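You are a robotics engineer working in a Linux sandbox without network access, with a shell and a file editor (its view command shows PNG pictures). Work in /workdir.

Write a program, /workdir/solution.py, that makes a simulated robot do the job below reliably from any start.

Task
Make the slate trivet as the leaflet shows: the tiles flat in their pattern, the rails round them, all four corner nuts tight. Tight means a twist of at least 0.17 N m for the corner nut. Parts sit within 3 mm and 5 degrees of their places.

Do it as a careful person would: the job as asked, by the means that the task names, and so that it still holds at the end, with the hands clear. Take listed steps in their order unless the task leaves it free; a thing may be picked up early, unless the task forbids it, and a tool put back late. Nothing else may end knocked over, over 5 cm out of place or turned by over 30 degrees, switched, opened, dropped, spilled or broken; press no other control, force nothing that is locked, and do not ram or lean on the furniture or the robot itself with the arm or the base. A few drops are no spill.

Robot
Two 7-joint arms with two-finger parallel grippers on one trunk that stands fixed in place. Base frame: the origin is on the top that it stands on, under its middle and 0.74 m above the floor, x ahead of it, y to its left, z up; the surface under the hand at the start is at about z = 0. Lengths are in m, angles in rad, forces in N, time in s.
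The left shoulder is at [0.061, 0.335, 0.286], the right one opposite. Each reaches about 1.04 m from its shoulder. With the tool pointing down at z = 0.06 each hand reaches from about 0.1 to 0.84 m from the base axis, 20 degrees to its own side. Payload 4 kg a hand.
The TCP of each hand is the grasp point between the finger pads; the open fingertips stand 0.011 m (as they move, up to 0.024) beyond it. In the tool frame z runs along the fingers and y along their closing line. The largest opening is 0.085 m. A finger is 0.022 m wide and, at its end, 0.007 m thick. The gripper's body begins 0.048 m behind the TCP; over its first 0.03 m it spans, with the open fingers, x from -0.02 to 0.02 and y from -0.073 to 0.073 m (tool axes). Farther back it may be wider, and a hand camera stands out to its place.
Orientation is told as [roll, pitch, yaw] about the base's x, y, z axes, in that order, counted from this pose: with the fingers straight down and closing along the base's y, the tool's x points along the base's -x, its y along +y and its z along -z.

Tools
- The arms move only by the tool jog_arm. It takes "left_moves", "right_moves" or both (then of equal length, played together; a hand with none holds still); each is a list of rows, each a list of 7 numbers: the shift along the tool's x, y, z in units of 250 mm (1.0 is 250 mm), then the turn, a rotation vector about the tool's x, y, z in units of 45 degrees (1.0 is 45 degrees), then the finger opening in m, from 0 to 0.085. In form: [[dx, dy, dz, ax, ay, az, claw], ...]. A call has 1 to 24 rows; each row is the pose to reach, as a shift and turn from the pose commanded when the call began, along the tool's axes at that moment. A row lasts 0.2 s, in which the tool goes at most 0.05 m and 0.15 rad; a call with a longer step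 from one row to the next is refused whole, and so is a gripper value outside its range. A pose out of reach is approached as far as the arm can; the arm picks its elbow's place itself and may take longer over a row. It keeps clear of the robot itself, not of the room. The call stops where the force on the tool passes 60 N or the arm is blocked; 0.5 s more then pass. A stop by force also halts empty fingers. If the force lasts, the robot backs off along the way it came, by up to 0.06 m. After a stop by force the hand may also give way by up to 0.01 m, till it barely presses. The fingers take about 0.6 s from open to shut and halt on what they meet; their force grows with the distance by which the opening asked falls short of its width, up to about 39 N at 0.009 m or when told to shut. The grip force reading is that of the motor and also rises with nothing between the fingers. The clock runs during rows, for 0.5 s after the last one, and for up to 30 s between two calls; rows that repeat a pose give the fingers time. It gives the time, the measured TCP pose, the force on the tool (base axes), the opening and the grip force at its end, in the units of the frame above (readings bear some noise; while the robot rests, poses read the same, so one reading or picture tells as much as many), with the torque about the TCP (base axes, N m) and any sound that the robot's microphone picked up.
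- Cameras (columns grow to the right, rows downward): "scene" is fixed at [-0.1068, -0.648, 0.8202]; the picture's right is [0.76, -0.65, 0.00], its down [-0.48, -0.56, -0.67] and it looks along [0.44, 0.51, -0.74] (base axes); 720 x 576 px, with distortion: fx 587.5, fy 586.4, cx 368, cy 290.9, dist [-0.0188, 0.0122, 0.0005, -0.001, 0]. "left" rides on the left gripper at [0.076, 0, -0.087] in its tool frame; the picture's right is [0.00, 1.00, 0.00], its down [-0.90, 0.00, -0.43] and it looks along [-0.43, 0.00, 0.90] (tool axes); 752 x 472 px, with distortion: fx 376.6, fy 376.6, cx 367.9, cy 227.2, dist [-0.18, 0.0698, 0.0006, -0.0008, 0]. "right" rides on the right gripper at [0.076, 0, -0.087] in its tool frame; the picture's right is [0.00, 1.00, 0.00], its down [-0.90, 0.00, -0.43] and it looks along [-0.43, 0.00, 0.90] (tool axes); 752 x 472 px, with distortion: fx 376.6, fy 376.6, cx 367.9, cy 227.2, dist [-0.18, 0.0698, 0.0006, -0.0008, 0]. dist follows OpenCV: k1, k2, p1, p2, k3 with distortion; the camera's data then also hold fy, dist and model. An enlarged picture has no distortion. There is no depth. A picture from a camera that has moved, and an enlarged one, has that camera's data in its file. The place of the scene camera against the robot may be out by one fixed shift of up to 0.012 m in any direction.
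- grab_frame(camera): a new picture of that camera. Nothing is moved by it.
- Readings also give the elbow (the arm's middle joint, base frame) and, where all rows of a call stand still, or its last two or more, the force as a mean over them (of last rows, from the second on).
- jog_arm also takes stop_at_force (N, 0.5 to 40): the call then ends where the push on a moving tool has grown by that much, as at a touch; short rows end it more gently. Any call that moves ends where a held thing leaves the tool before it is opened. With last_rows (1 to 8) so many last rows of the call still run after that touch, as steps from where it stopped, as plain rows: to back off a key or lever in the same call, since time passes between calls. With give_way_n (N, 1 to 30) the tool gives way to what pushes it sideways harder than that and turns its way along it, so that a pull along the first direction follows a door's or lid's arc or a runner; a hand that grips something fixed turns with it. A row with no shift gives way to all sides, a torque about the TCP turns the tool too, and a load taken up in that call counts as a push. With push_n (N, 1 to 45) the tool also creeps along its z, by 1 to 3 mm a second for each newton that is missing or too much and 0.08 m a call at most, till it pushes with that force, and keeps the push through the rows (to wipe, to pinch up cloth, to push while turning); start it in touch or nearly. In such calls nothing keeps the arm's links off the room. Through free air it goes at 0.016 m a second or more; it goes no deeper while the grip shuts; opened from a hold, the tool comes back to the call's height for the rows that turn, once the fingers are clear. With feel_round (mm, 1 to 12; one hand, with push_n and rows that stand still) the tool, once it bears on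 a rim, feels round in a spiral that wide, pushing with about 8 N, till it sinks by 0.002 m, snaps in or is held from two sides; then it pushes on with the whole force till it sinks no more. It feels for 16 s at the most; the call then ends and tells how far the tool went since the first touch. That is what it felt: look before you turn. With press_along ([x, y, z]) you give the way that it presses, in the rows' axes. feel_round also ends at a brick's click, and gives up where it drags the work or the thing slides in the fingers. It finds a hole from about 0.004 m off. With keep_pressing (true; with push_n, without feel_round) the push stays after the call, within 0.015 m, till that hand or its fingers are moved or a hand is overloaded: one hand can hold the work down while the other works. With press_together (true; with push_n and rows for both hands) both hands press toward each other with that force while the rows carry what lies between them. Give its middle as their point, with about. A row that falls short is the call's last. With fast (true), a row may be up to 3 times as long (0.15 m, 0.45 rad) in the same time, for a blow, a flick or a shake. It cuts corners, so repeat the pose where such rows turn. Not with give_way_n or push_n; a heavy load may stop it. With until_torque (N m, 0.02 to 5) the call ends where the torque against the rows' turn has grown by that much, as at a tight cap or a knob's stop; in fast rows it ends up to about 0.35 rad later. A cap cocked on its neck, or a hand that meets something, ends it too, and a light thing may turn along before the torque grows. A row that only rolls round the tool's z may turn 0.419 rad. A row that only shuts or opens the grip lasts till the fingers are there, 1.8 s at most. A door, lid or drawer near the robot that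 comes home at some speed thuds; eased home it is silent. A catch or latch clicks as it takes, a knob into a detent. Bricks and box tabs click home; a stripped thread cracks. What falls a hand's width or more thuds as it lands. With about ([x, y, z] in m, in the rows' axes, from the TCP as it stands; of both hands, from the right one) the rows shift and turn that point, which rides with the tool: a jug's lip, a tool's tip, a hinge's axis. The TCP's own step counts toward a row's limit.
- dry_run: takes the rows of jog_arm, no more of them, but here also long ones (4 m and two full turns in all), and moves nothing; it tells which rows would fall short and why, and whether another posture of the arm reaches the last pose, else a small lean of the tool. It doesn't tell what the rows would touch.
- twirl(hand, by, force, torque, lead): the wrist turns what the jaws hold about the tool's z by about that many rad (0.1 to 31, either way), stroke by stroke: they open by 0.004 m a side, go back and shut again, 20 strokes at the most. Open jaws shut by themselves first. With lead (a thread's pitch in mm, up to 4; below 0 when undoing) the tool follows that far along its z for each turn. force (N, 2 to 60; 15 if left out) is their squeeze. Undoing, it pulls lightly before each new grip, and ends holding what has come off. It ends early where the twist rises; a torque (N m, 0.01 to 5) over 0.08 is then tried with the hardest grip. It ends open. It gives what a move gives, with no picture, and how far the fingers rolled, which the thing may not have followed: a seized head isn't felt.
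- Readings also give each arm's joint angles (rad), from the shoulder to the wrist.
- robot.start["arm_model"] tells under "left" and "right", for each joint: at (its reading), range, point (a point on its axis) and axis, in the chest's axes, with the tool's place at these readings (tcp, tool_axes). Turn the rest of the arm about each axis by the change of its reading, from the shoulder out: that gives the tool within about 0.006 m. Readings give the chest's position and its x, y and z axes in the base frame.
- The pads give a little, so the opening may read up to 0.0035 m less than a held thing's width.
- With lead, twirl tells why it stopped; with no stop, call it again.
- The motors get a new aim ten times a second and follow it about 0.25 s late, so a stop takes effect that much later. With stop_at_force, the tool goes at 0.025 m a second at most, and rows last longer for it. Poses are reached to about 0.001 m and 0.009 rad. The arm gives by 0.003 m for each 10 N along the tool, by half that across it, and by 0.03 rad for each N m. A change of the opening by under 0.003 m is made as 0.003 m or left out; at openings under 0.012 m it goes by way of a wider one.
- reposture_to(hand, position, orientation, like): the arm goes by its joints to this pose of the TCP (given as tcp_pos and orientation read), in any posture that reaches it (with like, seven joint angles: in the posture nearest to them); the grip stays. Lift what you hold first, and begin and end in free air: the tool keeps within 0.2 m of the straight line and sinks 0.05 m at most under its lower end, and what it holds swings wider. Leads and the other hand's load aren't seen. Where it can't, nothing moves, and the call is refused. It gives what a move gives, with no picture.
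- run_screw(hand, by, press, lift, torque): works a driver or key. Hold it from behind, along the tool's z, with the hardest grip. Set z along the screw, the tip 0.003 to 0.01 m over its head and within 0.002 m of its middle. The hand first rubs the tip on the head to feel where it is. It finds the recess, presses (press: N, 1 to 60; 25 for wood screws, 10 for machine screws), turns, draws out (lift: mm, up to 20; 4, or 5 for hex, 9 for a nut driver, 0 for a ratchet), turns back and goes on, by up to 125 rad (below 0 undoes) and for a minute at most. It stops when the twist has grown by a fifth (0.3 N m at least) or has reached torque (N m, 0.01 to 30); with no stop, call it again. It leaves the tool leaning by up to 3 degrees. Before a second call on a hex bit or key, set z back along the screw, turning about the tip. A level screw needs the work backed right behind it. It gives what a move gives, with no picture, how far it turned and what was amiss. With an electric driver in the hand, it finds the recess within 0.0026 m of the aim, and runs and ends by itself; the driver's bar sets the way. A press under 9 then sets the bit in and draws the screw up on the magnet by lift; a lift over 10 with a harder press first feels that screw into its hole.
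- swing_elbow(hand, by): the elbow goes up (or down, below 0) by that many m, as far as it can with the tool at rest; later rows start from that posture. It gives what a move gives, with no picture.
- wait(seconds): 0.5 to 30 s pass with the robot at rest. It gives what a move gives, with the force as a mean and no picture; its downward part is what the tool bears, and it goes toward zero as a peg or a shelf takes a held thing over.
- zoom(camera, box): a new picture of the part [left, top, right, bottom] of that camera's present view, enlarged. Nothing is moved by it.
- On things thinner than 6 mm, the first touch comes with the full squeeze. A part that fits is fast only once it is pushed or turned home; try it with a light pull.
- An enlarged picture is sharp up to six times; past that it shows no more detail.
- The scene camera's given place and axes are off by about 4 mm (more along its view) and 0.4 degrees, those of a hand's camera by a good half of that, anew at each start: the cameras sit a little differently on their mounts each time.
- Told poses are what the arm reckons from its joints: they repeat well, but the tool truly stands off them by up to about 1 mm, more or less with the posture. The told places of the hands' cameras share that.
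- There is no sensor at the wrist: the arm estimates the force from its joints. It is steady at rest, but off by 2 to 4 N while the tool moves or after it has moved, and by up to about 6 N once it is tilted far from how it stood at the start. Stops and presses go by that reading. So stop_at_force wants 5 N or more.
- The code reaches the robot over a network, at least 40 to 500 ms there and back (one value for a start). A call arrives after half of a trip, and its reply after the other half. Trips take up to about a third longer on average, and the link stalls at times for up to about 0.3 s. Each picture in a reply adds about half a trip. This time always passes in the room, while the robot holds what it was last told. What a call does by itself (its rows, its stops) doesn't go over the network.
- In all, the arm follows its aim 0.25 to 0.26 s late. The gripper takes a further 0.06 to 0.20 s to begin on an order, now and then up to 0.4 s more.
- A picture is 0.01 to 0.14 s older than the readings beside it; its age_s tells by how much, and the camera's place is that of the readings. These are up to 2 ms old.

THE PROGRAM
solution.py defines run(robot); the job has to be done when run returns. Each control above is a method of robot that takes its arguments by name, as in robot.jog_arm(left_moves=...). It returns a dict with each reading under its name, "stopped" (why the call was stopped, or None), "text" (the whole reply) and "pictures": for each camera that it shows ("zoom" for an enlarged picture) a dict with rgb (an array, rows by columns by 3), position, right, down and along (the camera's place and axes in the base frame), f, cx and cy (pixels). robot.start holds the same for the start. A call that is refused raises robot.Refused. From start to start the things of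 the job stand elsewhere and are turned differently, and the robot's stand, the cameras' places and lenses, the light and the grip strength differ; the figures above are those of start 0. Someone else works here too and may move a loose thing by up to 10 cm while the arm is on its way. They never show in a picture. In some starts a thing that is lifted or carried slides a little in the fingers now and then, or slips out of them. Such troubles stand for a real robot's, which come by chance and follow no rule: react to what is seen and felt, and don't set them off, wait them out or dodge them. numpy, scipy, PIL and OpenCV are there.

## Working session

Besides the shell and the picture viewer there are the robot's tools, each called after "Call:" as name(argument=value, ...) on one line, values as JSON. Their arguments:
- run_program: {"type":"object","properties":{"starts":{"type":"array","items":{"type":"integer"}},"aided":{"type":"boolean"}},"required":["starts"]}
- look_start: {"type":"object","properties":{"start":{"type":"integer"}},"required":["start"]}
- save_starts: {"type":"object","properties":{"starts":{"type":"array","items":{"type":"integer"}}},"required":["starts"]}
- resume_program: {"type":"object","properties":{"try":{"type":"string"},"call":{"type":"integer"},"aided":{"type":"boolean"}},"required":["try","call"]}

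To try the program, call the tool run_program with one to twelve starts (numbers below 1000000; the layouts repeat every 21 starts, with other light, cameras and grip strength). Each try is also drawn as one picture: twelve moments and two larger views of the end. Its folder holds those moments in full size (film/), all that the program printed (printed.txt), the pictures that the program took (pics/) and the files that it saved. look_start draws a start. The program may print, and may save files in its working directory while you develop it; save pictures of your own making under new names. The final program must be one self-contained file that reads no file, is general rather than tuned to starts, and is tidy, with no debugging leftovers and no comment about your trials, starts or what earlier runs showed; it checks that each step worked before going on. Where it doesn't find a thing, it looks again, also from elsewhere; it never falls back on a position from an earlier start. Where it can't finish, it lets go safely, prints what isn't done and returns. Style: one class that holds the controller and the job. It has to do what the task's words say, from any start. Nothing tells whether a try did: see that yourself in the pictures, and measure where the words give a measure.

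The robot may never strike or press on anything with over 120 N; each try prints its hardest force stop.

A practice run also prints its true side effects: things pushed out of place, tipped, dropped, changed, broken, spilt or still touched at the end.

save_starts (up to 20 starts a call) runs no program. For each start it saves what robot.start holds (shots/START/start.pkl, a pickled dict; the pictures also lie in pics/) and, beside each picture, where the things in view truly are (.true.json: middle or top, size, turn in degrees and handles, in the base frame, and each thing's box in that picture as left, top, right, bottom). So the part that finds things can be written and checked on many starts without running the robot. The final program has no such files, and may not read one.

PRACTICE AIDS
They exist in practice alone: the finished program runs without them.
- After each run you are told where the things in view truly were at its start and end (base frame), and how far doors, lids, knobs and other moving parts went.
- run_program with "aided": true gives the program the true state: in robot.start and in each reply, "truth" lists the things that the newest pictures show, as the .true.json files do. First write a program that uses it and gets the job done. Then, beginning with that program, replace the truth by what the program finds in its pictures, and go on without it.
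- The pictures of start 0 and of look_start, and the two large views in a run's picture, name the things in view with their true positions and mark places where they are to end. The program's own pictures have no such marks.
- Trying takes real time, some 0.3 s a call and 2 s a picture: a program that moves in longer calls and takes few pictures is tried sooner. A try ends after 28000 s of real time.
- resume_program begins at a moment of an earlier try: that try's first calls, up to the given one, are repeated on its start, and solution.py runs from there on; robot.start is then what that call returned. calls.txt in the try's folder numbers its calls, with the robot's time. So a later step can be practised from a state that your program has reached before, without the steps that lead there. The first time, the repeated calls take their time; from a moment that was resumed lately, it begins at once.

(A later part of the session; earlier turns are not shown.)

```bash
cd /workdir; cat runs/047_start136/printed.txt | head -60 | cut -c1-130; echo; cat runs/047_start137/printed.txt | head -90 | cut -c1-130; python tmp/rp.py 47_136 136 166 | cut -c1-190
```

```text
   97.9 s  [35] pick long rail [ 0.281 -0.01   0.   ] yaw 91 lean 0
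      long rail yaw 91 merit 0.72 share 0.98 whole 1.00 seen 105
      long rail on its side yaw 91 merit 0.00 share 0.56 whole 0.99 seen 80
      long rail on its side yaw -89 merit 0.00 share 0.57 whole 1.00 seen 86
      load long rail share 0.98 slid 0.9
  111.4 s  [42] no site
  111.4 s  [42] no site
  120.7 s  [47] DROP from 0.05 cost 13
  129.7 s  [52] PLACED long rail [0.161 0.204 0.   ] yaw -176 lean 0
  129.7 s  [52] dropped
      long rail yaw 4 merit 0.83 share 1.00 whole 0.46 seen 40
      long rail on its side yaw 4 merit 0.00 share 0.57 whole 0.54 seen 35
      long rail on its side yaw -176 merit 0.00 share 0.50 whole 0.55 seen 34
  144.7 s  [58] there is no free place on the table
  146.6 s  [59] pick long rail [ 0.157  0.255 -0.   ] yaw 4 lean 0
      long rail yaw 4 merit 0.51 share 0.81 whole 0.97 seen 102
      long rail on its side yaw 4 merit 0.44 share 0.62 whole 0.94 seen 77
      long rail on its side yaw -176 merit 0.00 share 0.53 whole 0.96 seen 78
      load long rail share 0.84 slid 0.3
      load long rail share 0.85 slid 0.9
  178.3 s  [80] long rail laid, 0.6 mm and 0.4 degrees off
  178.3 s  [80] pick long rail [0.186 0.025 0.   ] yaw 79 lean 0
      long rail yaw 79 merit 0.59 share 0.93 whole 1.00 seen 107
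      long rail on its side yaw 80 merit 0.00 share 0.53 whole 0.99 seen 85
      long rail on its side yaw -101 merit 0.00 share 0.49 whole 1.00 seen 81
      load long rail share 1.00 slid 0.5
  188.4 s  [86] no site
  188.4 s  [86] no site
  193.4 s  [89] DROP from 0.05 cost 13
  201.9 s  [94] PLACED long rail [ 0.133 -0.08   0.   ] yaw -133 lean 0
  201.9 s  [94] dropped
      long rail yaw 51 merit 0.58 share 0.82 whole 0.62 seen 66
      long rail on its side yaw 51 merit 0.55 share 0.69 whole 0.59 seen 51
      long rail on its side yaw -129 merit 0.60 share 0.74 whole 0.63 seen 53
  220.8 s  [101] pick long rail on its side [ 0.09  -0.041  0.   ] yaw -129 lean 0
      long rail yaw -129 merit 0.56 share 0.88 whole 1.00 seen 103
      long rail on its side yaw -129 merit 0.00 share 0.54 whole 1.00 seen 83
      long rail on its side yaw 51 merit 0.00 share 0.59 whole 1.00 seen 82
  229.6 s  [104] pick long rail [ 0.092 -0.044 -0.   ] yaw -129 lean 0
      long rail yaw -129 merit 0.56 share 0.89 whole 1.00 seen 99
      long rail on its side yaw -129 merit 0.00 share 0.56 whole 1.00 seen 81
      long rail on its side yaw 51 merit 0.00 share 0.58 whole 1.00 seen 74
      load long rail share 0.85 slid 7.0
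      load long rail share 0.68 slid 1.5
  267.9 s  [129] long rail laid, 1.2 mm and 0.2 degrees off
  269.3 s  [131] pick short rail [ 0.473 -0.171  0.   ] yaw 173 lean 0
      short rail yaw 174 merit 0.56 share 0.98 whole 1.00 seen 84
      short rail on its side yaw 174 merit 0.00 share 0.53 whole 1.00 seen 58
      short rail on its side yaw -7 merit 0.00 share 0.48 whole 0.97 seen 60
      load short rail share 0.99 slid 0.5
  278.8 s  [138] no site
  278.8 s  [138] no site
  283.2 s  [141] DROP from 0.05 cost 13
  294.9 s  [147] PLACED short rail [0.208 0.223 0.   ] yaw -179 lean 0
  294.9 s  [147] dropped
  300.9 s  [150] pick short rail [0.215 0.237 0.   ] yaw 2 lean 0
      short rail yaw 2 merit 0.70 share 1.00 whole 1.00 seen 84
      short rail on its side yaw 2 merit 0.00 share 0.53 whole 1.00 seen 62
      short rail on its side yaw -178 merit 0.00 share 0.54 whole 1.00 seen 57
      load short rail share 1.00 slid 0.5

  114.0 s  [40] pick long rail [ 0.346 -0.241  0.   ] yaw 134 lean 0
      long rail yaw 134 merit 0.63 share 0.99 whole 1.00 seen 105
      long rail on its side yaw 134 merit 0.44 share 0.66 whole 1.00 seen 82
      long rail on its side yaw -46 merit 0.00 share 0.60 whole 1.00 seen 81
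      load long rail share 0.98 slid 1.9
  125.8 s  [47] DROP from 0.05 cost 21
  139.5 s  [53] PLACED long rail [0.273 0.224 0.   ] yaw 155 lean 0
  139.5 s  [53] dropped
  152.8 s  [56] the right hand has no clear way
  248.2 s  [78] the right hand has no clear way
      long rail yaw -24 merit 0.48 share 0.78 whole 0.97 seen 111
      long rail on its side yaw -24 merit 0.45 share 0.77 whole 0.95 seen 90
      long rail on its side yaw 156 merit 0.45 share 0.76 whole 0.92 seen 79
  287.4 s  [87] pick long rail [ 0.282  0.261 -0.   ] yaw -24 lean 0
      long rail yaw -24 merit 0.52 share 0.89 whole 1.00 seen 105
      long rail on its side yaw -24 merit 0.47 share 0.71 whole 0.95 seen 78
      long rail on its side yaw 156 merit 0.39 share 0.69 whole 0.99 seen 80
      load long rail share 0.82 slid 10.9
      load long rail share 0.79 slid 10.6
  313.3 s  [106] long rail laid, 1.7 mm and 0.0 degrees off
  313.3 s  [106] pick long rail [ 0.247 -0.321  0.   ] yaw 134 lean 0
      long rail yaw 134 merit 0.61 share 0.94 whole 1.00 seen 99
      long rail on its side yaw 133 merit 0.39 share 0.67 whole 1.00 seen 75
      long rail on its side yaw -47 merit 0.40 share 0.67 whole 1.00 seen 78
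      load long rail share 1.00 slid 1.8
  324.0 s  [113] DROP from 0.05 cost 13
  336.6 s  [119] PLACED long rail [ 0.378 -0.24  -0.   ] yaw 138 lean 0
  336.6 s  [119] dropped
      long rail yaw 134 merit 0.56 share 1.00 whole 0.37 seen 43
      long rail on its side yaw 134 merit 0.61 share 0.76 whole 0.44 seen 38
      long rail on its side yaw -46 merit 0.60 share 0.71 whole 0.43 seen 38
  348.4 s  [125] drag long rail on its side [ 0.372 -0.246  0.   ] yaw 134 lean 0 by [ 0.008 -0.016  0.   ]
  354.9 s  [129] the top of the long rail on its side isn't felt where it should be
      long rail yaw 134 merit 0.51 share 0.78 whole 0.70 seen 76
      long rail on its side yaw 134 merit 0.45 share 0.70 whole 0.76 seen 70
      long rail on its side yaw -46 merit 0.52 share 0.72 whole 0.71 seen 61
  363.4 s  [135] drag long rail [ 0.376 -0.242 -0.   ] yaw 134 lean 0 by [-0.024  0.     0.   ]
      long rail yaw 134 merit 0.56 share 0.83 whole 0.65 seen 70
      long rail on its side yaw 134 merit 0.46 share 0.73 whole 0.73 seen 67
      long rail on its side yaw -46 merit 0.52 share 0.82 whole 0.70 seen 60
  371.1 s  [141] pick long rail [ 0.352 -0.242 -0.   ] yaw 134 lean 0
      long rail yaw 134 merit 0.67 share 0.97 whole 1.00 seen 105
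      long rail on its side yaw 134 merit 0.41 share 0.63 whole 1.00 seen 81
      long rail on its side yaw -46 merit 0.00 share 0.58 whole 1.00 seen 86
      load long rail share 0.98 slid 2.2
      load long rail share 0.96 slid 4.9
  396.6 s  [164] long rail laid, 1.4 mm and 0.2 degrees off
  399.6 s  [166] pick short rail [ 0.583 -0.264  0.   ] yaw 36 lean 0
      short rail yaw 36 merit 0.62 share 1.00 whole 1.00 seen 84
      short rail on its side yaw 36 merit 0.34 share 0.62 whole 1.00 seen 58
      short rail on its side yaw -144 merit 0.00 share 0.58 whole 1.00 seen 62
      load short rail share 0.98 slid 1.6
  407.3 s  [172] DROP from 0.05 cost 13
  417.2 s  [177] PLACED short rail [ 0.244 -0.385  0.   ] yaw -153 lean 0
  417.2 s  [177] dropped
  421.9 s  [180] pick short rail [ 0.236 -0.369  0.   ] yaw 20 lean 0
      short rail yaw 19 merit 0.70 share 0.99 whole 1.00 seen 84
      short rail on its side yaw 19 merit 0.44 share 0.72 whole 1.00 seen 57
      short rail on its side yaw -161 merit 0.48 share 0.67 whole 1.00 seen 57
      load short rail share 0.97 slid 1.6
      short rail yaw 33 merit 0.62 share 0.95 whole 0.89 seen 75
      short rail on its side yaw 33 merit 0.34 share 0.68 whole 0.86 seen 50
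      short rail on its side yaw -147 merit 0.00 share 0.56 whole 0.86 seen 50
  440.1 s  [193] pick short rail [ 0.341 -0.365  0.   ] yaw 33 lean 0
      short rail yaw 33 merit 0.62 share 0.96 whole 1.00 seen 84
      short rail on its side yaw 33 merit 0.00 share 0.59 whole 1.00 seen 58
      short rail on its side yaw -147 merit 0.00 share 0.59 whole 1.00 seen 58
      load short rail share 1.00 slid 1.6
      load short rail share 0.92 slid 1.6
  482.4 s  [226] pick short rail [ 0.529 -0.215  0.025] yaw 47 lean 0
      load short rail share 0.91 slid 4.0
      load short rail share 0.92 slid 7.2
  522.9 s  [257] pick short rail [ 0.529 -0.215  0.026] yaw 46 lean 0
      load short rail share 0.85 slid 2.8
  528.3 s  [263] the end tiles may be in the short rail's way
      load short rail share 0.92 slid 4.1
  581.7 s  [292] too many steps
  581.7 s  [292] FAILED too much has gone wrong with this step
  584.0 s  [294] END
136 277.9 jog_ l 5 {'stop_at_force': 8} [483.2 -172.7 31.8 | 0.00 -0.11 173.21] op 0.0421 gf 0 F [-1.7 -1.2  0.6] Tz 0.06  
137 278.8 jog_ l 1  [483.2 -172.6 32.0 | 0.00 -0.11 173.21] op 0.0259 gf 38 F [-2.  -1.2  0.5] Tz 0.07  
138 278.8 grab l 0  [483.2 -172.6 32.0 | 0.00 -0.11 173.21] op 0.0259 gf 38 F [-2.  -1.2  0.5] Tz 0.07  ['167_left.png']
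139 280.4 wait r 0 {'seconds': 0.5} [520.7 -482.3 216.3 | 0.11 -0.11 124.50] op 0.0137 gf 0 F [ 0.1 -0.7  0. ] Tz -0.17  
140 281.3 jog_ l 2  [482.6 -172.1 93.0 | 0.00 0.00 173.21] op 0.0259 gf 38 F [-0.4 -2.4 -1.2] Tz -0.07  
141 283.2 repo r 0  [445.1 -517.0 160.1 | -0.11 0.00 106.74] op 0.0137 gf 0 F [ 1.8 -0.3  0.5] Tz 0.02  
142 289.4 jog_ l 24  [218.6 151.4 156.7 | 60.33 -21.37 16.10] op 0.0259 gf 39 F [ 1.2 -1.2 -1.2] Tz -0.01  
143 290.8 jog_ l 4  [196.9 195.4 130.4 | 74.48 -0.11 1.20] op 0.0259 gf 38 F [ 1.7  0.2 -1.1] Tz 0.29  
144 291.7 jog_ l 2  [197.3 195.3 70.1 | 74.43 -0.23 0.74] op 0.0259 gf 38 F [-0.1  0.7 -0.7] Tz -0.13  
145 292.7 jog_ l 1  [197.3 195.2 69.7 | 74.43 -0.23 0.74] op 0.0317 gf 0 F [ 0.1  1.  -0.7] Tz -0.09  
146 293.8 jog_ l 2  [197.7 157.1 81.2 | 74.31 -0.23 0.69] op 0.0317 gf 0 F [ 1.9  0.6 -2.6] Tz 0.09  
147 294.9 jog_ l 2  [198.2 157.3 140.9 | 74.20 -0.23 0.69] op 0.0317 gf 0 F [ 1.7  0.9 -2.5] Tz 0.27  
148 295.9 wait r 0 {'seconds': 0.5} [444.9 -516.9 160.4 | -0.11 0.00 106.80] op 0.0137 gf 0 F [ 1.9 -0.2  0.7] Tz -0.01  
149 300.9 jog_ l 21  [283.0 128.3 199.9 | 0.40 -0.11 138.08] op 0.0853 gf 0 F [-1.1 -0.5  0.4] Tz -0.13  
150 300.9 grab l 0  [283.0 128.3 199.9 | 0.40 -0.11 138.08] op 0.0853 gf 0 F [-1.1 -0.5  0.4] Tz -0.13  ['180_left.png']
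151 304.6 jog_ l 7  [245.5 238.3 101.5 | -0.17 -14.50 -177.50] op 0.0565 gf 0 F [ 0.1 -1.1  0.6] Tz -0.18  
152 304.6 grab l 0  [245.5 238.3 101.5 | -0.17 -14.50 -177.50] op 0.0565 gf 0 F [ 0.1 -1.1  0.6] Tz -0.18  ['182_left.png']
153 306.2 jog_ l 2  [229.4 236.4 55.8 | -0.29 -14.38 -177.67] op 0.0425 gf 0 F [ 1.2 -0.8 -0.7] Tz -0.10  
154 307.8 jog_ l 5 {'stop_at_force': 8} [229.0 236.5 33.9 | -0.29 -14.38 -177.67] op 0.0425 gf 0 F [-0.2  0.1 -0.1] Tz 0.15  
155 309.4 jog_ l 1  [228.8 236.7 33.9 | 0.11 -14.38 -177.79] op 0.0259 gf 39 F [-1.3  0.5 -0.4] Tz 0.08  
156 309.4 grab l 0  [228.8 236.7 33.9 | 0.11 -14.38 -177.79] op 0.0259 gf 39 F [-1.3  0.5 -0.4] Tz 0.08  ['187_left.png']
157 312.6 jog_ l 8  [200.5 53.0 104.7 | 0.00 -14.21 143.93] op 0.0259 gf 39 F [ 1.8  0.4 -0.5] Tz -0.07  
158 312.6 grab l 0  [200.5 53.0 104.7 | 0.00 -14.21 143.93] op 0.0259 gf 39 F [ 1.8  0.4 -0.5] Tz -0.07  ['189_left.png']
159 314.0 jog_ l 2  [201.8 52.8 63.4 | 0.00 -14.21 144.10] op 0.0259 gf 39 F [0.1 0.3 0.4] Tz 0.07  
160 316.3 jog_ l 8 {'stop_at_force': 7} [202.8 52.0 33.8 | 0.00 -14.21 144.10] op 0.0259 gf 39 F [-0.1 -0.9  1.4] Tz -0.06 stopped in row 8 (left hand): the force on the tool changed by as m
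161 317.7 jog_ l 1  [202.8 52.0 33.7 | 0.00 -14.21 144.04] op 0.0328 gf 0 F [-0.4 -0.6 -1.4] Tz -0.05  
162 318.8 jog_ l 2  [202.5 52.8 103.9 | 0.00 -14.09 144.10] op 0.0328 gf 0 F [ 1.3  0.5 -0.1] Tz -0.06  
163 318.8 grab l 0  [202.5 52.8 103.9 | 0.00 -14.09 144.10] op 0.0328 gf 0 F [ 1.3  0.5 -0.1] Tz -0.06  ['194_left.png']
164 320.4 jog_ l 2  [200.7 53.7 101.4 | 0.00 -0.23 143.81] op 0.0562 gf 0 F [-0.1  0.   0.5] Tz -0.02  
165 320.4 grab l 0  [200.7 53.7 101.4 | 0.00 -0.23 143.81] op 0.0562 gf 0 F [-0.1  0.   0.5] Tz -0.02  ['196_left.png']
166 321.9 jog_ l 2  [200.3 54.2 53.2 | 0.00 -0.23 143.81] op 0.0421 gf 0 F [ 1.1 -0.1  1.2] Tz 0.08  
```

```bash
cd /workdir && cat build.sh && wc -l src/*.py && cat src/a_head.py && diff -u src_bak_044/e_job.py src/e_job.py
```

```text
#!/bin/bash
# usage: build.sh [extra dev file]
cd /workdir
python - "$@" <<'P'
import glob,sys
parts=[open(f).read().rstrip('\n') for f in sorted(glob.glob('src/[a-e]_*.py'))]+[open(f).read().rstrip('\n') for f in sys.argv[1:]]
open('solution.py','w').write('\n\n\n'.join(parts)+'\n')
P
python -c "import ast;ast.parse(open('solution.py').read())" && wc -l solution.py
   469 src/a_head.py
   212 src/b_vision.py
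   290 src/c_find.py
   198 src/d_arm.py
  1335 src/e_job.py
  2504 total
"""Assemble the slate trivet of the leaflet with two arms and their hand cameras."""
import itertools
from contextlib import suppress
from types import SimpleNamespace as Item

import cv2
import numpy as np
from scipy import ndimage
from scipy.linalg import eigvalsh
from scipy.optimize import least_squares, linprog
from scipy.spatial import Delaunay
from scipy.spatial.distance import cdist
from scipy.spatial.transform import Rotation

HANDS = ("left", "right")
TURN = 2 * np.pi

# The kit (m). Board axes: x along its length, origin in the middle of its top.
BOARD_LENGTH, BOARD_WIDTH, BOARD_HEIGHT, SLAB_HEIGHT = 0.276, 0.192, 0.020, 0.0163
FIELD_X, FIELD_Y = 0.112, 0.070
STUD_X, STUD_Y, STUD_HEIGHT, STUD_RADIUS, STUD_PLAY = 0.125, 0.083, 0.029, 0.003, 0.0007
TILE_HEIGHT, TILE_INSET = 0.012, 0.0007
RAIL_WIDTH, RAIL_HEIGHT, LAP_LENGTH, HOLE_RADIUS = 0.026, 0.016, 0.0265, 0.0037
NUT_RADIUS, NUT_HEAD, NUT_COLLAR, COLLAR_RADIUS, BORE_RADIUS = 0.0127, 0.010, 0.004, 0.0075, 0.0033
NUT_HEIGHT, NUT_WIDTH, THREAD_LENGTH, THREAD_PITCH = NUT_HEAD + NUT_COLLAR, 0.024, 0.006, 0.001
BEVEL = 0.00015
PAGE_WIDTH, PAGE_HEIGHT, PAGE_LEAN, STAND_DEPTH = 0.420, 0.306, 0.51, 0.2
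SHELF_DEPTH, SHELF_HEIGHT = 0.185, 0.63
PAGE_DRAWINGS = list(itertools.product((-0.134, 0, 0.134), (0.046, 0.131, 0.218)))

# The robot (m, rad).
WIDE_OPEN, DRAG_OPENING, PUSH_OPENING, FINGER_HALF, HAND_LENGTH = 0.085, 0.014, 0.03, 0.011, 0.310
ROW_SHIFT, ROW_TURN, MOST_ROWS = 0.04, 0.13, 24
ROW_UNITS = np.repeat([0.25, np.pi / 4], 3)
TOOL_DOWN = np.diag([-1.0, 1.0, -1.0, 1.0])
TRAVEL_HEIGHT, TURNING_TILT = 0.062, 1.0
TILTS = (0, 0.25, -0.25, 0.5, -0.5, 0.7, -0.7, 0.9, 1.1)


# ---------------------------------------------------------------- poses

def pose(x=0.0, y=0.0, z=0.0, yaw=0.0):
    c, s = np.cos(yaw), np.sin(yaw)
    return np.array([[c, -s, 0, x], [s, c, 0, y], [0, 0, 1, z], [0, 0, 0, 1.0]])


def screw(six):
    """The pose with this shift and rotation vector."""
    out = np.eye(4)
    out[:3, :3] = Rotation.from_rotvec(six[3:]).as_matrix()
    out[:3, 3] = six[:3]
    return out


def unscrew(frame):
    return np.r_[frame[:3, 3], Rotation.from_matrix(frame[:3, :3]).as_rotvec()]


def inverse(frame):
    out = np.eye(4)
    out[:3, :3] = frame[:3, :3].T
    out[:3, 3] = -frame[:3, :3].T @ frame[:3, 3]
    return out


def carry(frame, points):
    return np.asarray(points) @ frame[:3, :3].T + frame[:3, 3]


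def heading(frame):
    return np.arctan2(frame[1, 0], frame[0, 0])


def wrap(angle, period=TURN):
    return (angle + period / 2) % period - period / 2


def unit(vectors):
    return vectors / np.maximum(np.linalg.norm(vectors, axis=-1, keepdims=True), 1e-12)


def levelled(frame, z=None):
    return pose(frame[0, 3], frame[1, 3], frame[2, 3] if z is None else z, heading(frame))


def raised(frame, by):
    return pose(z=by) @ frame


def drawn_back(tools, by):
    return tools @ pose(z=-by)


def slope(frame):
    return np.arccos(min(1.0, frame[2, 2]))


def askew(frame):
    return slope(frame) > 0.06


def tilted(angle):
    """A tool that points down, tipped about its closing line toward its camera's side."""
    return TOOL_DOWN @ screw([0, 0, 0, 0, angle, 0])


# ---------------------------------------------------------------- shapes

EDGE, LINE, RIM = range(3)
UP, DOWN = np.array([0, 0, 1.0]), np.array([0, 0, -1.0])
QUARTER_TURN = screw([0, 0, 0, 0, -np.pi / 2, 0])


def rectangle(x0, x1, y0, y1):
    return np.array([[x0, y0], [x1, y0], [x1, y1], [x0, y1]], float)


def circle(x, y, radius, corners):
    angles = np.arange(corners) * TURN / corners
    return np.c_[x + radius * np.cos(angles), y + radius * np.sin(angles)]


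def prism(outline, bottom, top):
    """A convex solid over a counter-clockwise outline, with its bounding planes."""
    along = unit(np.roll(outline, -1, 0) - outline)
    outward = np.c_[along[:, 1], -along[:, 0], np.zeros(len(along))]
    normals = np.vstack([outward, [0, 0, 1], [0, 0, -1]])
    offsets = np.r_[(outward[:, :2] * outline).sum(1), top, -bottom]
    corners = np.vstack([np.c_[outline, np.full(len(outline), z)] for z in (bottom, top)])
    return Item(outline=outline, bottom=bottom, top=top, normals=normals, offsets=offsets, corners=corners)


def placed(solid, frame):
    normals = solid.normals @ frame[:3, :3].T
    return Item(normals=normals, offsets=solid.offsets + normals @ frame[:3, 3], corners=carry(frame, solid.corners))


def outside(solid, points):
    """How far points are outside a convex solid at least (below 0 inside)."""
    return (points @ solid.normals.T - solid.offsets).max(-1)


def hides(solid, points, eye, grow=0.0):
    """Which lines of sight from the points to the eye pass through the solid."""
    near = points @ solid.normals.T - solid.offsets - grow
    far = solid.normals @ eye - solid.offsets - grow
    crossing = near / np.where(np.abs(near - far) < 1e-12, 1e-12, near - far)
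    enter = np.where((near > 0) & (far <= 0), crossing, 0).max(1)
    leave = np.where((near <= 0) & (far > 0), crossing, 1).min(1)
    return (enter < leave) & ~((near > 0) & (far > 0)).any(1)


def gaps(solids, others, shifts=np.zeros((1, 3))):
    """The least gap between solids and others for each shift (below 0 if they overlap); headroom counts fourfold."""
    least, reach = np.full(len(shifts), 0.05), np.abs(shifts).max() * 1.5 + 0.05
    for solid, other in itertools.product(solids, others):
        normals = np.vstack([other.normals, -solid.normals])
        normals = normals * np.where(np.abs(normals[:, 2:]) > 0.99, 4, 1)
        apart = (solid.corners @ normals.T).min(0) - (other.corners @ normals.T).max(0)
        if apart.max() < reach:
            least = np.minimum(least, (apart + shifts @ normals.T).max(1))
    return least


def free_ways(solid, others, shifts):
    """Along which shifts a solid slides without running into others."""
    free = np.ones(len(shifts), bool)
    for other in others:
        allowed = min(0.0, gaps([solid], [other])[0]) - 0.0002
        for share in (0.03, 0.1, 0.2, 0.35, 0.5, 0.65, 0.8, 1.0):
            free &= gaps([solid], [other], share * shifts) > allowed
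    return free


def level_grid(reach, step):
    steps = np.arange(-round(reach / step), round(reach / step) + 1) * step
    return np.dstack(np.meshgrid(steps, steps, [0.0])).reshape(-1, 3)


def strokes(a, b, spacing, face, other, role, trim=0.0012):
    """Short pieces of the edge a-b between two faces: middle, direction, half length, normals, role."""
    a, b = np.array([a, b], float) - BEVEL * (face + other) * (role == EDGE)
    length = np.linalg.norm(b - a)
    trim = min(trim, 0.15 * length)
    count = max(1, int(round((length - 2 * trim) / spacing)))
    half = (length - 2 * trim) / count / 2
    along = (b - a) / length
    return [np.r_[a + along * (trim + (2 * k + 1) * half), along, half, face, other, role] for k in range(count)]


def shape(solids, spacing, extra=(), uprights=True, plain=False):
    """Solids together with the pieces of their edges that lie on the outside; a plain shape has one even colour."""
    rows = []
    for solid in solids:
        count = len(solid.outline)
        own = []
        for k in range(count):
            a, b, side = solid.outline[k], solid.outline[(k + 1) % count], solid.normals[k]
            own += strokes([*a, solid.top], [*b, solid.top], spacing, UP, side, EDGE)
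            own += strokes([*a, solid.bottom], [*b, solid.bottom], spacing, DOWN, side, EDGE)
            if uprights:
                own += strokes([*b, solid.bottom], [*b, solid.top], 0.02, solid.normals[(k + 1) % count], side, EDGE)
        rows += [row for row in own if all(outside(other, row[:3]) > 2 * BEVEL for other in solids if other is not solid)]
    widest = max(solids, key=lambda solid: np.ptp(solid.outline[:, 0]))
    return Item(solids=solids, edges=np.array(rows + list(extra)), outline=widest.outline, top=solids[-1].top,
                body=prism(widest.outline, solids[0].bottom, solids[-1].top), plain=plain)


def joined(pieces):
    """One model out of several, each given with its pose."""
    edges, solids = [], []
    for model, frame in pieces:
        rows = model.edges.copy()
        rows[:, :3] = carry(frame, rows[:, :3])
        for first in (3, 7, 10):
            rows[:, first:first + 3] = rows[:, first:first + 3] @ frame[:3, :3].T
        edges.append(rows)
        solids += [placed(solid, frame) for solid in model.solids]
    return Item(edges=np.vstack(edges), solids=solids, plain=False)


def rim(x, y, z, radius):
    ring = circle(x, y, radius / np.cos(np.pi / 12), 12)
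    return [row for a, b in zip(ring, np.roll(ring, -1, 0)) for row in strokes([*a, z], [*b, z], 1, UP, UP, RIM, 0.0003)]


def rail_shape(length, lap_on_top):
    half, side, middle = length / 2, RAIL_WIDTH / 2, length / 2 - LAP_LENGTH
    low, high = (0, RAIL_HEIGHT / 2), (RAIL_HEIGHT / 2, RAIL_HEIGHT)
    whole, inner = rectangle(-half, half, -side, side), rectangle(-middle, middle, -side, side)
    solids = [prism(inner if lap_on_top else whole, *low), prism(whole if lap_on_top else inner, *high)]
    top = RAIL_HEIGHT if lap_on_top else RAIL_HEIGHT / 2
    return shape(solids, 0.007, rim(half - side, 0, top, HOLE_RADIUS) + rim(side - half, 0, top, HOLE_RADIUS))


def rolled_rail_shape(rail):
    """A rail that lies on a side, its top toward y."""
    model = joined([(rail, screw([0, -RAIL_HEIGHT / 2, RAIL_WIDTH / 2, -np.pi / 2, 0, 0]))])
    model.outline, model.top = rail.outline * (1, RAIL_HEIGHT / RAIL_WIDTH), RAIL_WIDTH
    model.body, model.solids = prism(model.outline, 0, RAIL_WIDTH), [prism(model.outline, 0, BEVEL)] + model.solids
    return model


def nut_shape(bottom):
    """A nut's head at this height, with the mouth of its bore: on the head, or on the collar of an upturned one."""
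    head = prism(circle(0, 0, NUT_RADIUS, 24), bottom, bottom + NUT_HEAD)
    return shape([head], 1, rim(0, 0, NUT_HEIGHT, BORE_RADIUS), uprights=False)


def tipped_nut_shape():
    """A nut that stands on its rim, its collar toward -x."""
    half = NUT_HEAD / 2
    collar, head = prism(circle(0, 0, COLLAR_RADIUS, 12), half, half + NUT_COLLAR), prism(circle(0, 0, NUT_RADIUS, 24), -half, half)
    nut = joined([(shape([head, collar], 1), pose(z=NUT_RADIUS) @ QUARTER_TURN)])
    model = shape([prism(rectangle(-half - NUT_COLLAR, half, -NUT_RADIUS, NUT_RADIUS), 0, 1.5 * NUT_RADIUS)], 1)
    model.edges, model.solids = nut.edges, [prism(rectangle(-half, half, -half, half), 0, BEVEL)] + nut.solids
    return model


def standing_shape(tile, side):
    """A tile that stands on one of its sides, its faces toward x; a pointed one has its outline and top below the point."""
    normal, half = tile.body.normals[side], TILE_HEIGHT / 2
    frame = pose(-half, 0, tile.body.offsets[side])
    frame[:3, :3] = UP, np.cross(UP, normal), -normal
    model = joined([(tile, frame)])
    solid = model.solids[0]
    (_, left, _), (_, right, height) = solid.corners.min(0), solid.corners.max(0)
    model.top = 0.6 * height if tile is CORNER else height
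    line, foot = np.linspace((0, left, model.top), (0, right, model.top)), rectangle(-half, half, left, right)
    model.outline = rectangle(-half, half, *line[outside(solid, line) < BEVEL][[0, -1], 1])
    model.body, model.solids = prism(foot, 0, height), [prism(foot, 0, BEVEL), solid]
    return model


def board_shape():
    a, h = FIELD_Y, FIELD_Y / 2
    lines = [((a, 0), (h, h)), ((h, h), (0, a)), ((0, a), (-h, h)), ((-h, h), (-a, 0)), ((0, 0), (h, h)),
             ((0, 0), (-h, h)), ((a, 0), (a, a)), ((a, 0), (a, -a)), ((a, 0), (FIELD_X, 0))]
    marks = [row for sign in (1, -1) for p, q in np.array(lines) * sign
             for row in strokes([*p, 0], [*q, 0], 0.007, UP, UP, LINE, 0.004)]
    slab = prism(rectangle(-BOARD_LENGTH / 2, BOARD_LENGTH / 2, -BOARD_WIDTH / 2, BOARD_WIDTH / 2), -SLAB_HEIGHT, 0)
    return shape([slab], 0.010, marks)


def page_shape():
    xs, ys = np.linspace(-0.201, 0.201, 4), np.linspace(0.007, 0.2735, 4)
    lines = [((x, ys[0]), (x, ys[-1])) for x in xs] + [((xs[0], y), (xs[-1], y)) for y in ys]
    rows = [row for p, q in lines for row in strokes([*p, 0], [*q, 0], 0.02, UP, UP, LINE)]
    return Item(edges=np.array(rows), solids=[], plain=False)


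SQUARE_HALF = FIELD_Y / np.sqrt(8) - TILE_INSET
END_HALF_X, END_HALF_Y = (FIELD_X - FIELD_Y) / 2 - TILE_INSET, FIELD_Y / 2 - TILE_INSET
CORNER_LEG, CORNER_CLIP = FIELD_Y - TILE_INSET * (2 + np.sqrt(2)), 0.004
CORNER_MIDDLE = CORNER_LEG / 3
CORNER_OUTLINE = np.array([[CORNER_CLIP, 0], [CORNER_LEG - CORNER_CLIP, 0], [CORNER_LEG - CORNER_CLIP, CORNER_CLIP],
                           [CORNER_CLIP, CORNER_LEG - CORNER_CLIP], [0, CORNER_LEG - CORNER_CLIP],
                           [0, CORNER_CLIP]]) - CORNER_MIDDLE
SQUARE, END, CORNER = (shape([prism(outline, 0, TILE_HEIGHT)], 0.006, plain=True) for outline in (
    rectangle(-SQUARE_HALF, SQUARE_HALF, -SQUARE_HALF, SQUARE_HALF),
    rectangle(-END_HALF_X, END_HALF_X, -END_HALF_Y, END_HALF_Y), CORNER_OUTLINE))
NUT, BOARD, PAGE = nut_shape(NUT_COLLAR), board_shape(), page_shape()
STUDS = [prism(circle(x, y, STUD_RADIUS, 8), 0, STUD_HEIGHT) for x in (STUD_X, -STUD_X) for y in (STUD_Y, -STUD_Y)]
FRAMED_BOARD = prism(BOARD.outline, -BOARD_HEIGHT, RAIL_HEIGHT)
PAGE_MOUNTING = screw([0, 0, 0.003, np.pi / 2 - PAGE_LEAN, 0, 0])
PAGE_TOP = PAGE_HEIGHT * PAGE_MOUNTING[1:3, 1]
LEAFLET = placed(prism(np.array([[0, 0], [STAND_DEPTH, 0], PAGE_TOP + (0.004, 0), PAGE_TOP]),
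                       -PAGE_WIDTH / 2, PAGE_WIDTH / 2), np.eye(4)[[2, 0, 1, 3]])
WALL = prism(rectangle(-3, 3, 0, 1), -1, 3)


def kind(model, period, width, grips, tips=0.002, tilt=0.5, release=0.0005, touches=((0, 0),)):
    """A kind of part.

    period: the turn after which it looks the same (0 for a round one); width: the opening that holds it;
    grips: x, y and yaw of the fingers on it; tips: their height over its bottom; tilt: how far the tool may lean
    when it lays the part; release: how high over its seat it is let go; touches: where fingertips can drag it.
    """
    return Item(shape=model, period=period, width=width, grips=grips, tips=tips, tilt=tilt, release=release,
                touches=touches)


# A rail is held so that the camera looks down on the hole at one end.
CORNER_GRIP = (CORNER_LEG + CORNER_CLIP) / 4 - CORNER_MIDDLE
SQUARE_KIND = kind(SQUARE, np.pi / 2, 2 * SQUARE_HALF, [(0, 0, 0)])
END_KIND = kind(END, np.pi, 2 * END_HALF_X, [(0, 0, np.pi / 2)])
< truncated lines 343-378 >
...."""
    corner, half, end = FIELD_Y - TILE_INSET - CORNER_MIDDLE, FIELD_Y / 2, (FIELD_X + FIELD_Y) / 2
    steps = [[("long rail", pose(0, STUD_Y))],
             [("orange tile", pose(0, half, 0, np.pi / 4))],
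             [("green tile", pose(half, 0, 0, np.pi / 4))],
             [("beige tile", pose(corner, corner, 0, np.pi)), ("beige tile", pose(corner, -corner, 0, np.pi / 2))],
             [("black tile", pose(end, half))],
             [("grey tile", pose(end, -half))],
             [("short rail", pose(STUD_X, 0, 0, np.pi / 2))],
             [("nut", pose(STUD_X, y, RAIL_HEIGHT)) for y in (STUD_Y, -STUD_Y)]]
    return [[empty_seat(name, pose(yaw=turn) @ place) for turn in (0, np.pi) for name, place in step] for step in steps]


def empty_seat(name, place):
    """A part's place and the pose that is aimed at; how it was laid, and how often that was redone or has failed.

    End tiles are first laid clear of the short rails, and the first of a pair against the long rail to leave room.
    """
    aside = {"black tile": pose(-0.0005, 0.001), "grey tile": pose(-0.0005)}.get(name, pose())
    return Item(name=name, place=place, frame=place @ aside, laid=None, done=False, rounds=0, failures=0)


def loose_part(name, frame):
    """A part that lies about, how far away it was last seen from, and how often it has been slid or reached for."""
    return Item(name=name, frame=frame, distance=np.inf, slides=0, reaches=0, pressed=False)


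def body(name, frame):
    return placed(KINDS[name].shape.body, frame)


def resting(name, frame, solids, margin):
    """How a part at this place comes to rest on the table and on solids; its underside counts wider by the margin."""
    underside = KINDS[name].shape.solids[0]
    points = level_grid(np.abs(underside.outline).max() + 0.004, 0.002)
    points = points[outside(prism(underside.outline, -1, 1), points) < margin]
    feet, heights = carry(levelled(frame, 0), points), np.zeros(len(points))
    for solid in solids:
        upward = solid.normals[:, 2] > 0.1
        tops = ((solid.offsets[upward] - feet @ solid.normals[upward].T) / solid.normals[upward, 2]).min(1)
        heights = np.maximum(heights, tops * (outside(solid, feet + np.outer(tops, UP)) < 1e-6))
    along, across, z = linprog(UP, -points - UP, -heights, bounds=(None, None)).x
    return levelled(frame, z) @ screw([0, 0, 0, np.arctan(across), -np.arctan(along), 0])


def leaning_poses(name):
    """Poses, in board axes, in which a tile leans on an end of the board or on either side of a long rail."""
    sort, poses = KINDS[name], []
    ledges = [(pose(BOARD_LENGTH / 2), BOARD_WIDTH, BOARD_HEIGHT),
              (pose(0, BOARD_WIDTH / 2, RAIL_HEIGHT, np.pi / 2), BOARD_LENGTH, BOARD_HEIGHT + RAIL_HEIGHT),
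              (pose(0, -FIELD_Y, RAIL_HEIGHT, np.pi / 2), 2 * FIELD_X, RAIL_HEIGHT)]
    for ledge, length, height in ledges:
        along = np.arange(-length / 2, length / 2, 0.006)
        places = np.array([pose(yaw=turn) @ ledge @ pose(y=y) for turn in (0, np.pi) for y in along])
        for lean, spin in itertools.product(np.arange(0.3, 1.4, 0.13), np.arange(0, sort.period - 0.01, TURN / 32)):
            frame = screw([0, 0, 0, 0, lean, 0]) @ pose(yaw=spin)
            inmost, _, drop = carry(frame, sort.shape.body.corners).min(0) + height * UP
            frame = pose(min(drop / np.tan(lean), -inmost), 0, -drop) @ frame
            if frame[0, 3] > -0.005:
                poses.append(places @ frame)
    return np.vstack(poses)


def nearest_turn(name, frame, reference):
    """Of a part's poses that look the same, the one that is turned most like the reference."""
    period, turn = KINDS[name].period, heading(inverse(frame) @ reference)
    return frame @ pose(yaw=turn - wrap(turn, period) if period else turn)


def like_turns(name):
    """The turns after which a part looks the same."""
    return np.array([pose(yaw=turn) for turn in np.arange(0, TURN - 0.01, KINDS[name].period or TURN / 16)])


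def ways_to_hold(name, most_tilt):
    """Tool poses in a part's axes: one row for each way to hold it, with all its turns that look the same."""
    sort = KINDS[name]
    return np.array([[turn @ pose(x, y, sort.tips, yaw)
                      @ pose(-FINGER_HALF * np.sin(np.clip(tilt, -0.55, 0.55)), 0, FINGER_HALF * abs(np.sin(tilt)))
                      @ tilted(tilt) @ pose(z=-tip_length(sort.width)) for turn in like_turns(name)]
                     for x, y, yaw in sort.grips for tilt in TILTS if abs(tilt) <= most_tilt])


def quarter_turn(name):
    """How a nut lies after a quarter turn, and the tool's poses in its axes before and after, the fingers clear of the table."""
    lies = list(NUT_LIES)
    turned = lies[lies.index(name) + 1]
    before, after = NUT_LIES[name], NUT_LIES[turned]
    x, z = 0.0015 + FINGER_HALF * np.array([np.cos(TURNING_TILT), np.sin(TURNING_TILT)]) - (after, before)
    tool = pose(x, 0, z) @ tilted(TURNING_TILT) @ pose(z=-tip_length(NUT_WIDTH))
    return turned, pose(z=before) @ tool, pose(z=after) @ QUARTER_TURN @ tool


def tip_length(opening):
    """How far the fingertips stand beyond the TCP: they swing on links."""
    return 0.0243 - 0.0574 * (1 - np.sqrt(1 - (opening / 0.1148 - 0.1) ** 2))


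def finger_solids(tool, opening):
    """Pad and holder of each finger."""
    tip, solids = tip_length(opening), []
    for sign in (1, -1):
        for half, inner, outer, front in ((FINGER_HALF, 0, 0.007, tip), (0.0072, 0.007, 0.0132, tip - 0.006)):
            y0, y1 = sorted((sign * (opening / 2 + inner), sign * (opening / 2 + outer)))
            solids.append(placed(prism(rectangle(-half, half, y0, y1), tip - 0.038, front), tool))
    return solids


--- src_bak_044/e_job.py	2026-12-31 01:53:27.564268750 +0000
+++ src/e_job.py	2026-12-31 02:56:50.603423174 +0000
@@ -357,14 +357,15 @@
             part.frame = best.frame @ inverse(self.board) @ part.frame
         self.board = best.frame
 
-    def match(self, view, part, guess, reach):
-        """Fit a part near a guess; the merit is 0 if it isn't there."""
-        sort, loose = KINDS[part.name], float(askew(guess))
+    def match(self, view, part, guess, reach, lie=None):
+        """Fit a part near a guess, as it is thought to lie or in another way; the merit is 0 if it isn't there."""
+        name = lie or part.name
+        sort, loose = KINDS[name], float(askew(guess))
         lever = np.abs(sort.shape.outline).max() if sort.period else np.inf
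-        slack = (reach * (2 if part.name.endswith("rail") else 1), reach, 0.0015 * loose, 0.05 * loose,
+        slack = (reach * (2 if family(name) in RAILS else 1), reach, 0.0015 * loose, 0.05 * loose,
                  0.002 / lever * loose, 0.6 * reach / lever)
         result = fit(view, sort.shape, guess, slack, self.clutter(part))
-        hue = hue_fit(view, part.name, result.frame)
+        result.name, hue = name, hue_fit(view, name, result.frame)
         least = np.interp(hue, (0.4, 0.8), (0.93, 0.55) if sort.shape.plain else (0.8, 0.62))
         result.merit = result.support * (0.4 + 0.6 * hue) * (1 - 15 * reach) * (result.whole > 0.2 and result.share > least)
         return result
@@ -378,10 +379,14 @@
     def spot(self, view, part, guesses=()):
         """Measure a part where it is thought to lie; tells whether it is there."""
         guesses = [rest for guess in (part.frame, *guesses) for rest in [guess] + (self.rests(part, guess) if askew(guess) else [])]
-        best = max((self.match(view, part, guess, reach) for guess in guesses for reach in (0.0015, 0.005)),
-                   key=lambda result: result.merit)
+        results = [self.match(view, part, guess, reach) for guess in guesses for reach in (0.0015, 0.005)]
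+        if part.name in ROLLED or (part.name in RAILS and not self.on_board(part)):
+            rail, rolled = (lie for lie in KINDS if family(lie) == family(part.name))
+            results += [self.match(view, part, part.frame @ pose(yaw=turn), 0.005, lie)
+                        for lie, turn in ((rail, 0), (rolled, 0), (rolled, np.pi))]
+        best = max(results, key=lambda result: result.merit)
         if best.merit:
-            part.frame, part.distance = best.frame, np.linalg.norm(best.frame[:3, 3] - view.frame[:3, 3])
+            part.name, part.frame, part.distance = best.name, best.frame, np.linalg.norm((best.frame - view.frame)[:3, 3])
         return best.merit > 0
 
     def strays(self, view, name, middle, radius):
@@ -390,8 +395,8 @@
         alike = [other for other in self.loose if KINDS[family(other.name)] is KINDS[family(name)]]
         guesses = [self.board @ raised(seat.frame, rise) for seat in self.free_seats(name) for rise in (0, sort.release)
                    if not sort.shape.plain and name == seat.name]
-        # Its patch of colour tells little of how a nut on its rim is turned.
-        turns = 8 if name == "tipped nut" else 1
+        # Its patch of colour tells little of how a nut on its rim or a rail on its side is turned.
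+        turns = 8 if name == "tipped nut" else 2 if name in ROLLED else 1
         least = 0.48 if name == "tipped nut" or name in STANDING else 0.22 if sort.shape.plain else 0.32
         for level in (0.004, BOARD_HEIGHT + 0.002, BOARD_HEIGHT + 0.014):
             for place, turn in itertools.product(stray_places(view, name, level, middle, radius, things), range(turns)):
@@ -657,7 +662,7 @@
         """The arm, part and grip with which a part gets most easily to a seat, or to a free place; None if none does."""
         name, options = parts[0].name, []
         ways = ways_to_hold(name, max(TILTS) if by_way_of_table else KINDS[name].tilt)
-        if any(askew(part.frame) or (name.endswith("rail") and self.on_board(part)) for part in parts):
+        if any(askew(part.frame) or (name in RAILS and self.on_board(part)) for part in parts):
             ways = raised(ways, 0.003)
         spots, onward = self.spots(name, seats) if by_way_of_table else ([], [0])
         for arm in self.arms:
@@ -743,13 +748,20 @@
         return np.abs(shortfall(part.frame, before) / np.repeat([0.012, 0.15], 3)).max() < 1
 
     def pick(self, plan):
-        arm, part, width = plan.arm, plan.part, KINDS[plan.part.name].width
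+        arm, part, name = plan.arm, plan.part, plan.part.name
         part.reaches += 1
-        self.travel(arm, part.frame @ drawn_back(plan.grip, LOOK_HEIGHT), width + 0.03)
-        room = self.find_near(arm, part) and self.finger_room(part, plan.grip)
-        if room:
-            self.grasp(arm, part, plan.grip, room, 0.022)
-            arm.load.relay = plan.relay
+        self.travel(arm, part.frame @ drawn_back(plan.grip, LOOK_HEIGHT), KINDS[name].width + 0.03)
+        room = self.find_near(arm, part) and part.name == name and self.finger_room(part, plan.grip)
+        if not room:
+            return
+        self.grasp(arm, part, plan.grip, room, 0.022)
+        arm.load.relay = plan.relay
+        # The fingers can't feel where along its length they hold a rail.
+        if name in RAILS and part.reaches < 3:
+            held = self.match_load(arm, self.look(arm), name)
+            if held.share < 0.6 or held.slid > 0.012:
+                self.let_go(arm, part.frame).reaches = part.reaches
+                raise RuntimeError(f"the {name} doesn't lie in the fingers as it should")
 
     def grasp(self, arm, part, grip, room, hover):
         """Come down on a part from this high, each finger standing this far off it, and take hold of it."""
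@@ -779,7 +791,7 @@
         snug = (0.0015, 0.0006, 0.001, 0.002, 0.006, 0.005 * spin)
         results = [fit(view, model, tool, snug)]
         # A rail matches along its sides wherever it has slid to.
-        if results[0].share < 0.88 or name.endswith("rail"):
+        if results[0].share < 0.88 or name in RAILS:
             for reach, slid in [(0.006, 0), (0.012, 0)] + [(0.003, 0.006 * k) for k in range(-4, 5)]:
                 rough = fit(view, model, tool @ pose(x=slid), (reach, 0.0007, 0.7 * reach, 0.004, 15 * reach, 0.01 * spin))
                 results.append(fit(view, model, rough.frame, snug))
@@ -814,6 +826,8 @@
         load.tries += 1
         ways = like_turns(load.name)[None] @ load.grip
         due = due and load.tries <= 4
+        if due and load.name in ROLLED:
+            return self.roll_upright(arm)
         if due and load.name not in PART_NAMES:
             if sites := self.turning_sites(arm):
                 return self.turn_upright(arm, sites[0])
@@ -867,6 +881,17 @@
             self.set_down(arm, part.frame)
         self.release(arm, levelled(self.tool(arm) @ inverse(arm.load.grip), 0))
 
+    def roll_upright(self, arm):
+        """Set a rail that is held on its side down on its edge, leaning so far that it settles on its bottom."""
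+        rail, grip = family(arm.load.name), HALF_ROLLED @ arm.load.grip
+        sites = self.free_places(rail, 40, 0.08)
+        site = sites[self.easiest([arm], sites @ np.array([[grip], [raised(grip, LOOK_HEIGHT)]]), RAIL_WIDTH)[1]]
+        self.take_to_table(arm, site @ HALF_ROLLED)
+        part = self.let_go(arm, site)
+        part.name = rail
+        self.move(arm, drawn_back(arm.aim, 0.05))
+        self.look_closely(part)
+
     def lay(self, arm, seat, target):
         """Set a held part down on the board."""
         load, sort, tile = arm.load, KINDS[seat.name], seat.name.endswith("tile")
@@ -946,6 +971,9 @@
             if height > 0.0015:
                 self.rub(arm, depth, [along, -along, outward])
                 height = self.feel_top(arm, home @ touch, 12)
+        if height < -0.003:
+            self.dismiss(part)
+            raise RuntimeError(f"no {part.name} is felt on the studs")
         if part.name == "long rail":
             # The short rails need the room that the play on the studs gives.
             self.rub(arm, 0.003, [outward])
@@ -953,7 +981,9 @@
         part.frame, part.pressed = self.board @ levelled(inverse(self.board) @ part.frame, height if stuck else 0), True
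         seat.failures += stuck
         self.play(arm, [raised(arm.aim, 0.02)] + self.line(raised(arm.aim, 0.02), part.frame @ lookout))
-        self.find_near(arm, part)
+        view = self.look(arm)
+        self.locate_board(view, [body(part.name, part.frame)])
+        self.spot(view, part)
 
     def drag(self, part, shift):
         """Slide a part by pressing the fingertips on its top."""
@@ -1064,7 +1094,7 @@
         distance, height = np.hypot(*missing[:2]), -missing[2]
         if part.name != seat.name:
             return False
-        if part.name.endswith("rail") and not part.pressed and distance < 0.004 and height < 0.01:
+        if part.name in RAILS and not part.pressed and distance < 0.004 and height < 0.01:
             self.press_home(part, seat)
             return True
         if (height > (0.004 if tile else 0.0015 + THREAD_LENGTH * (part.name == "nut")) or askew(part.frame)
```

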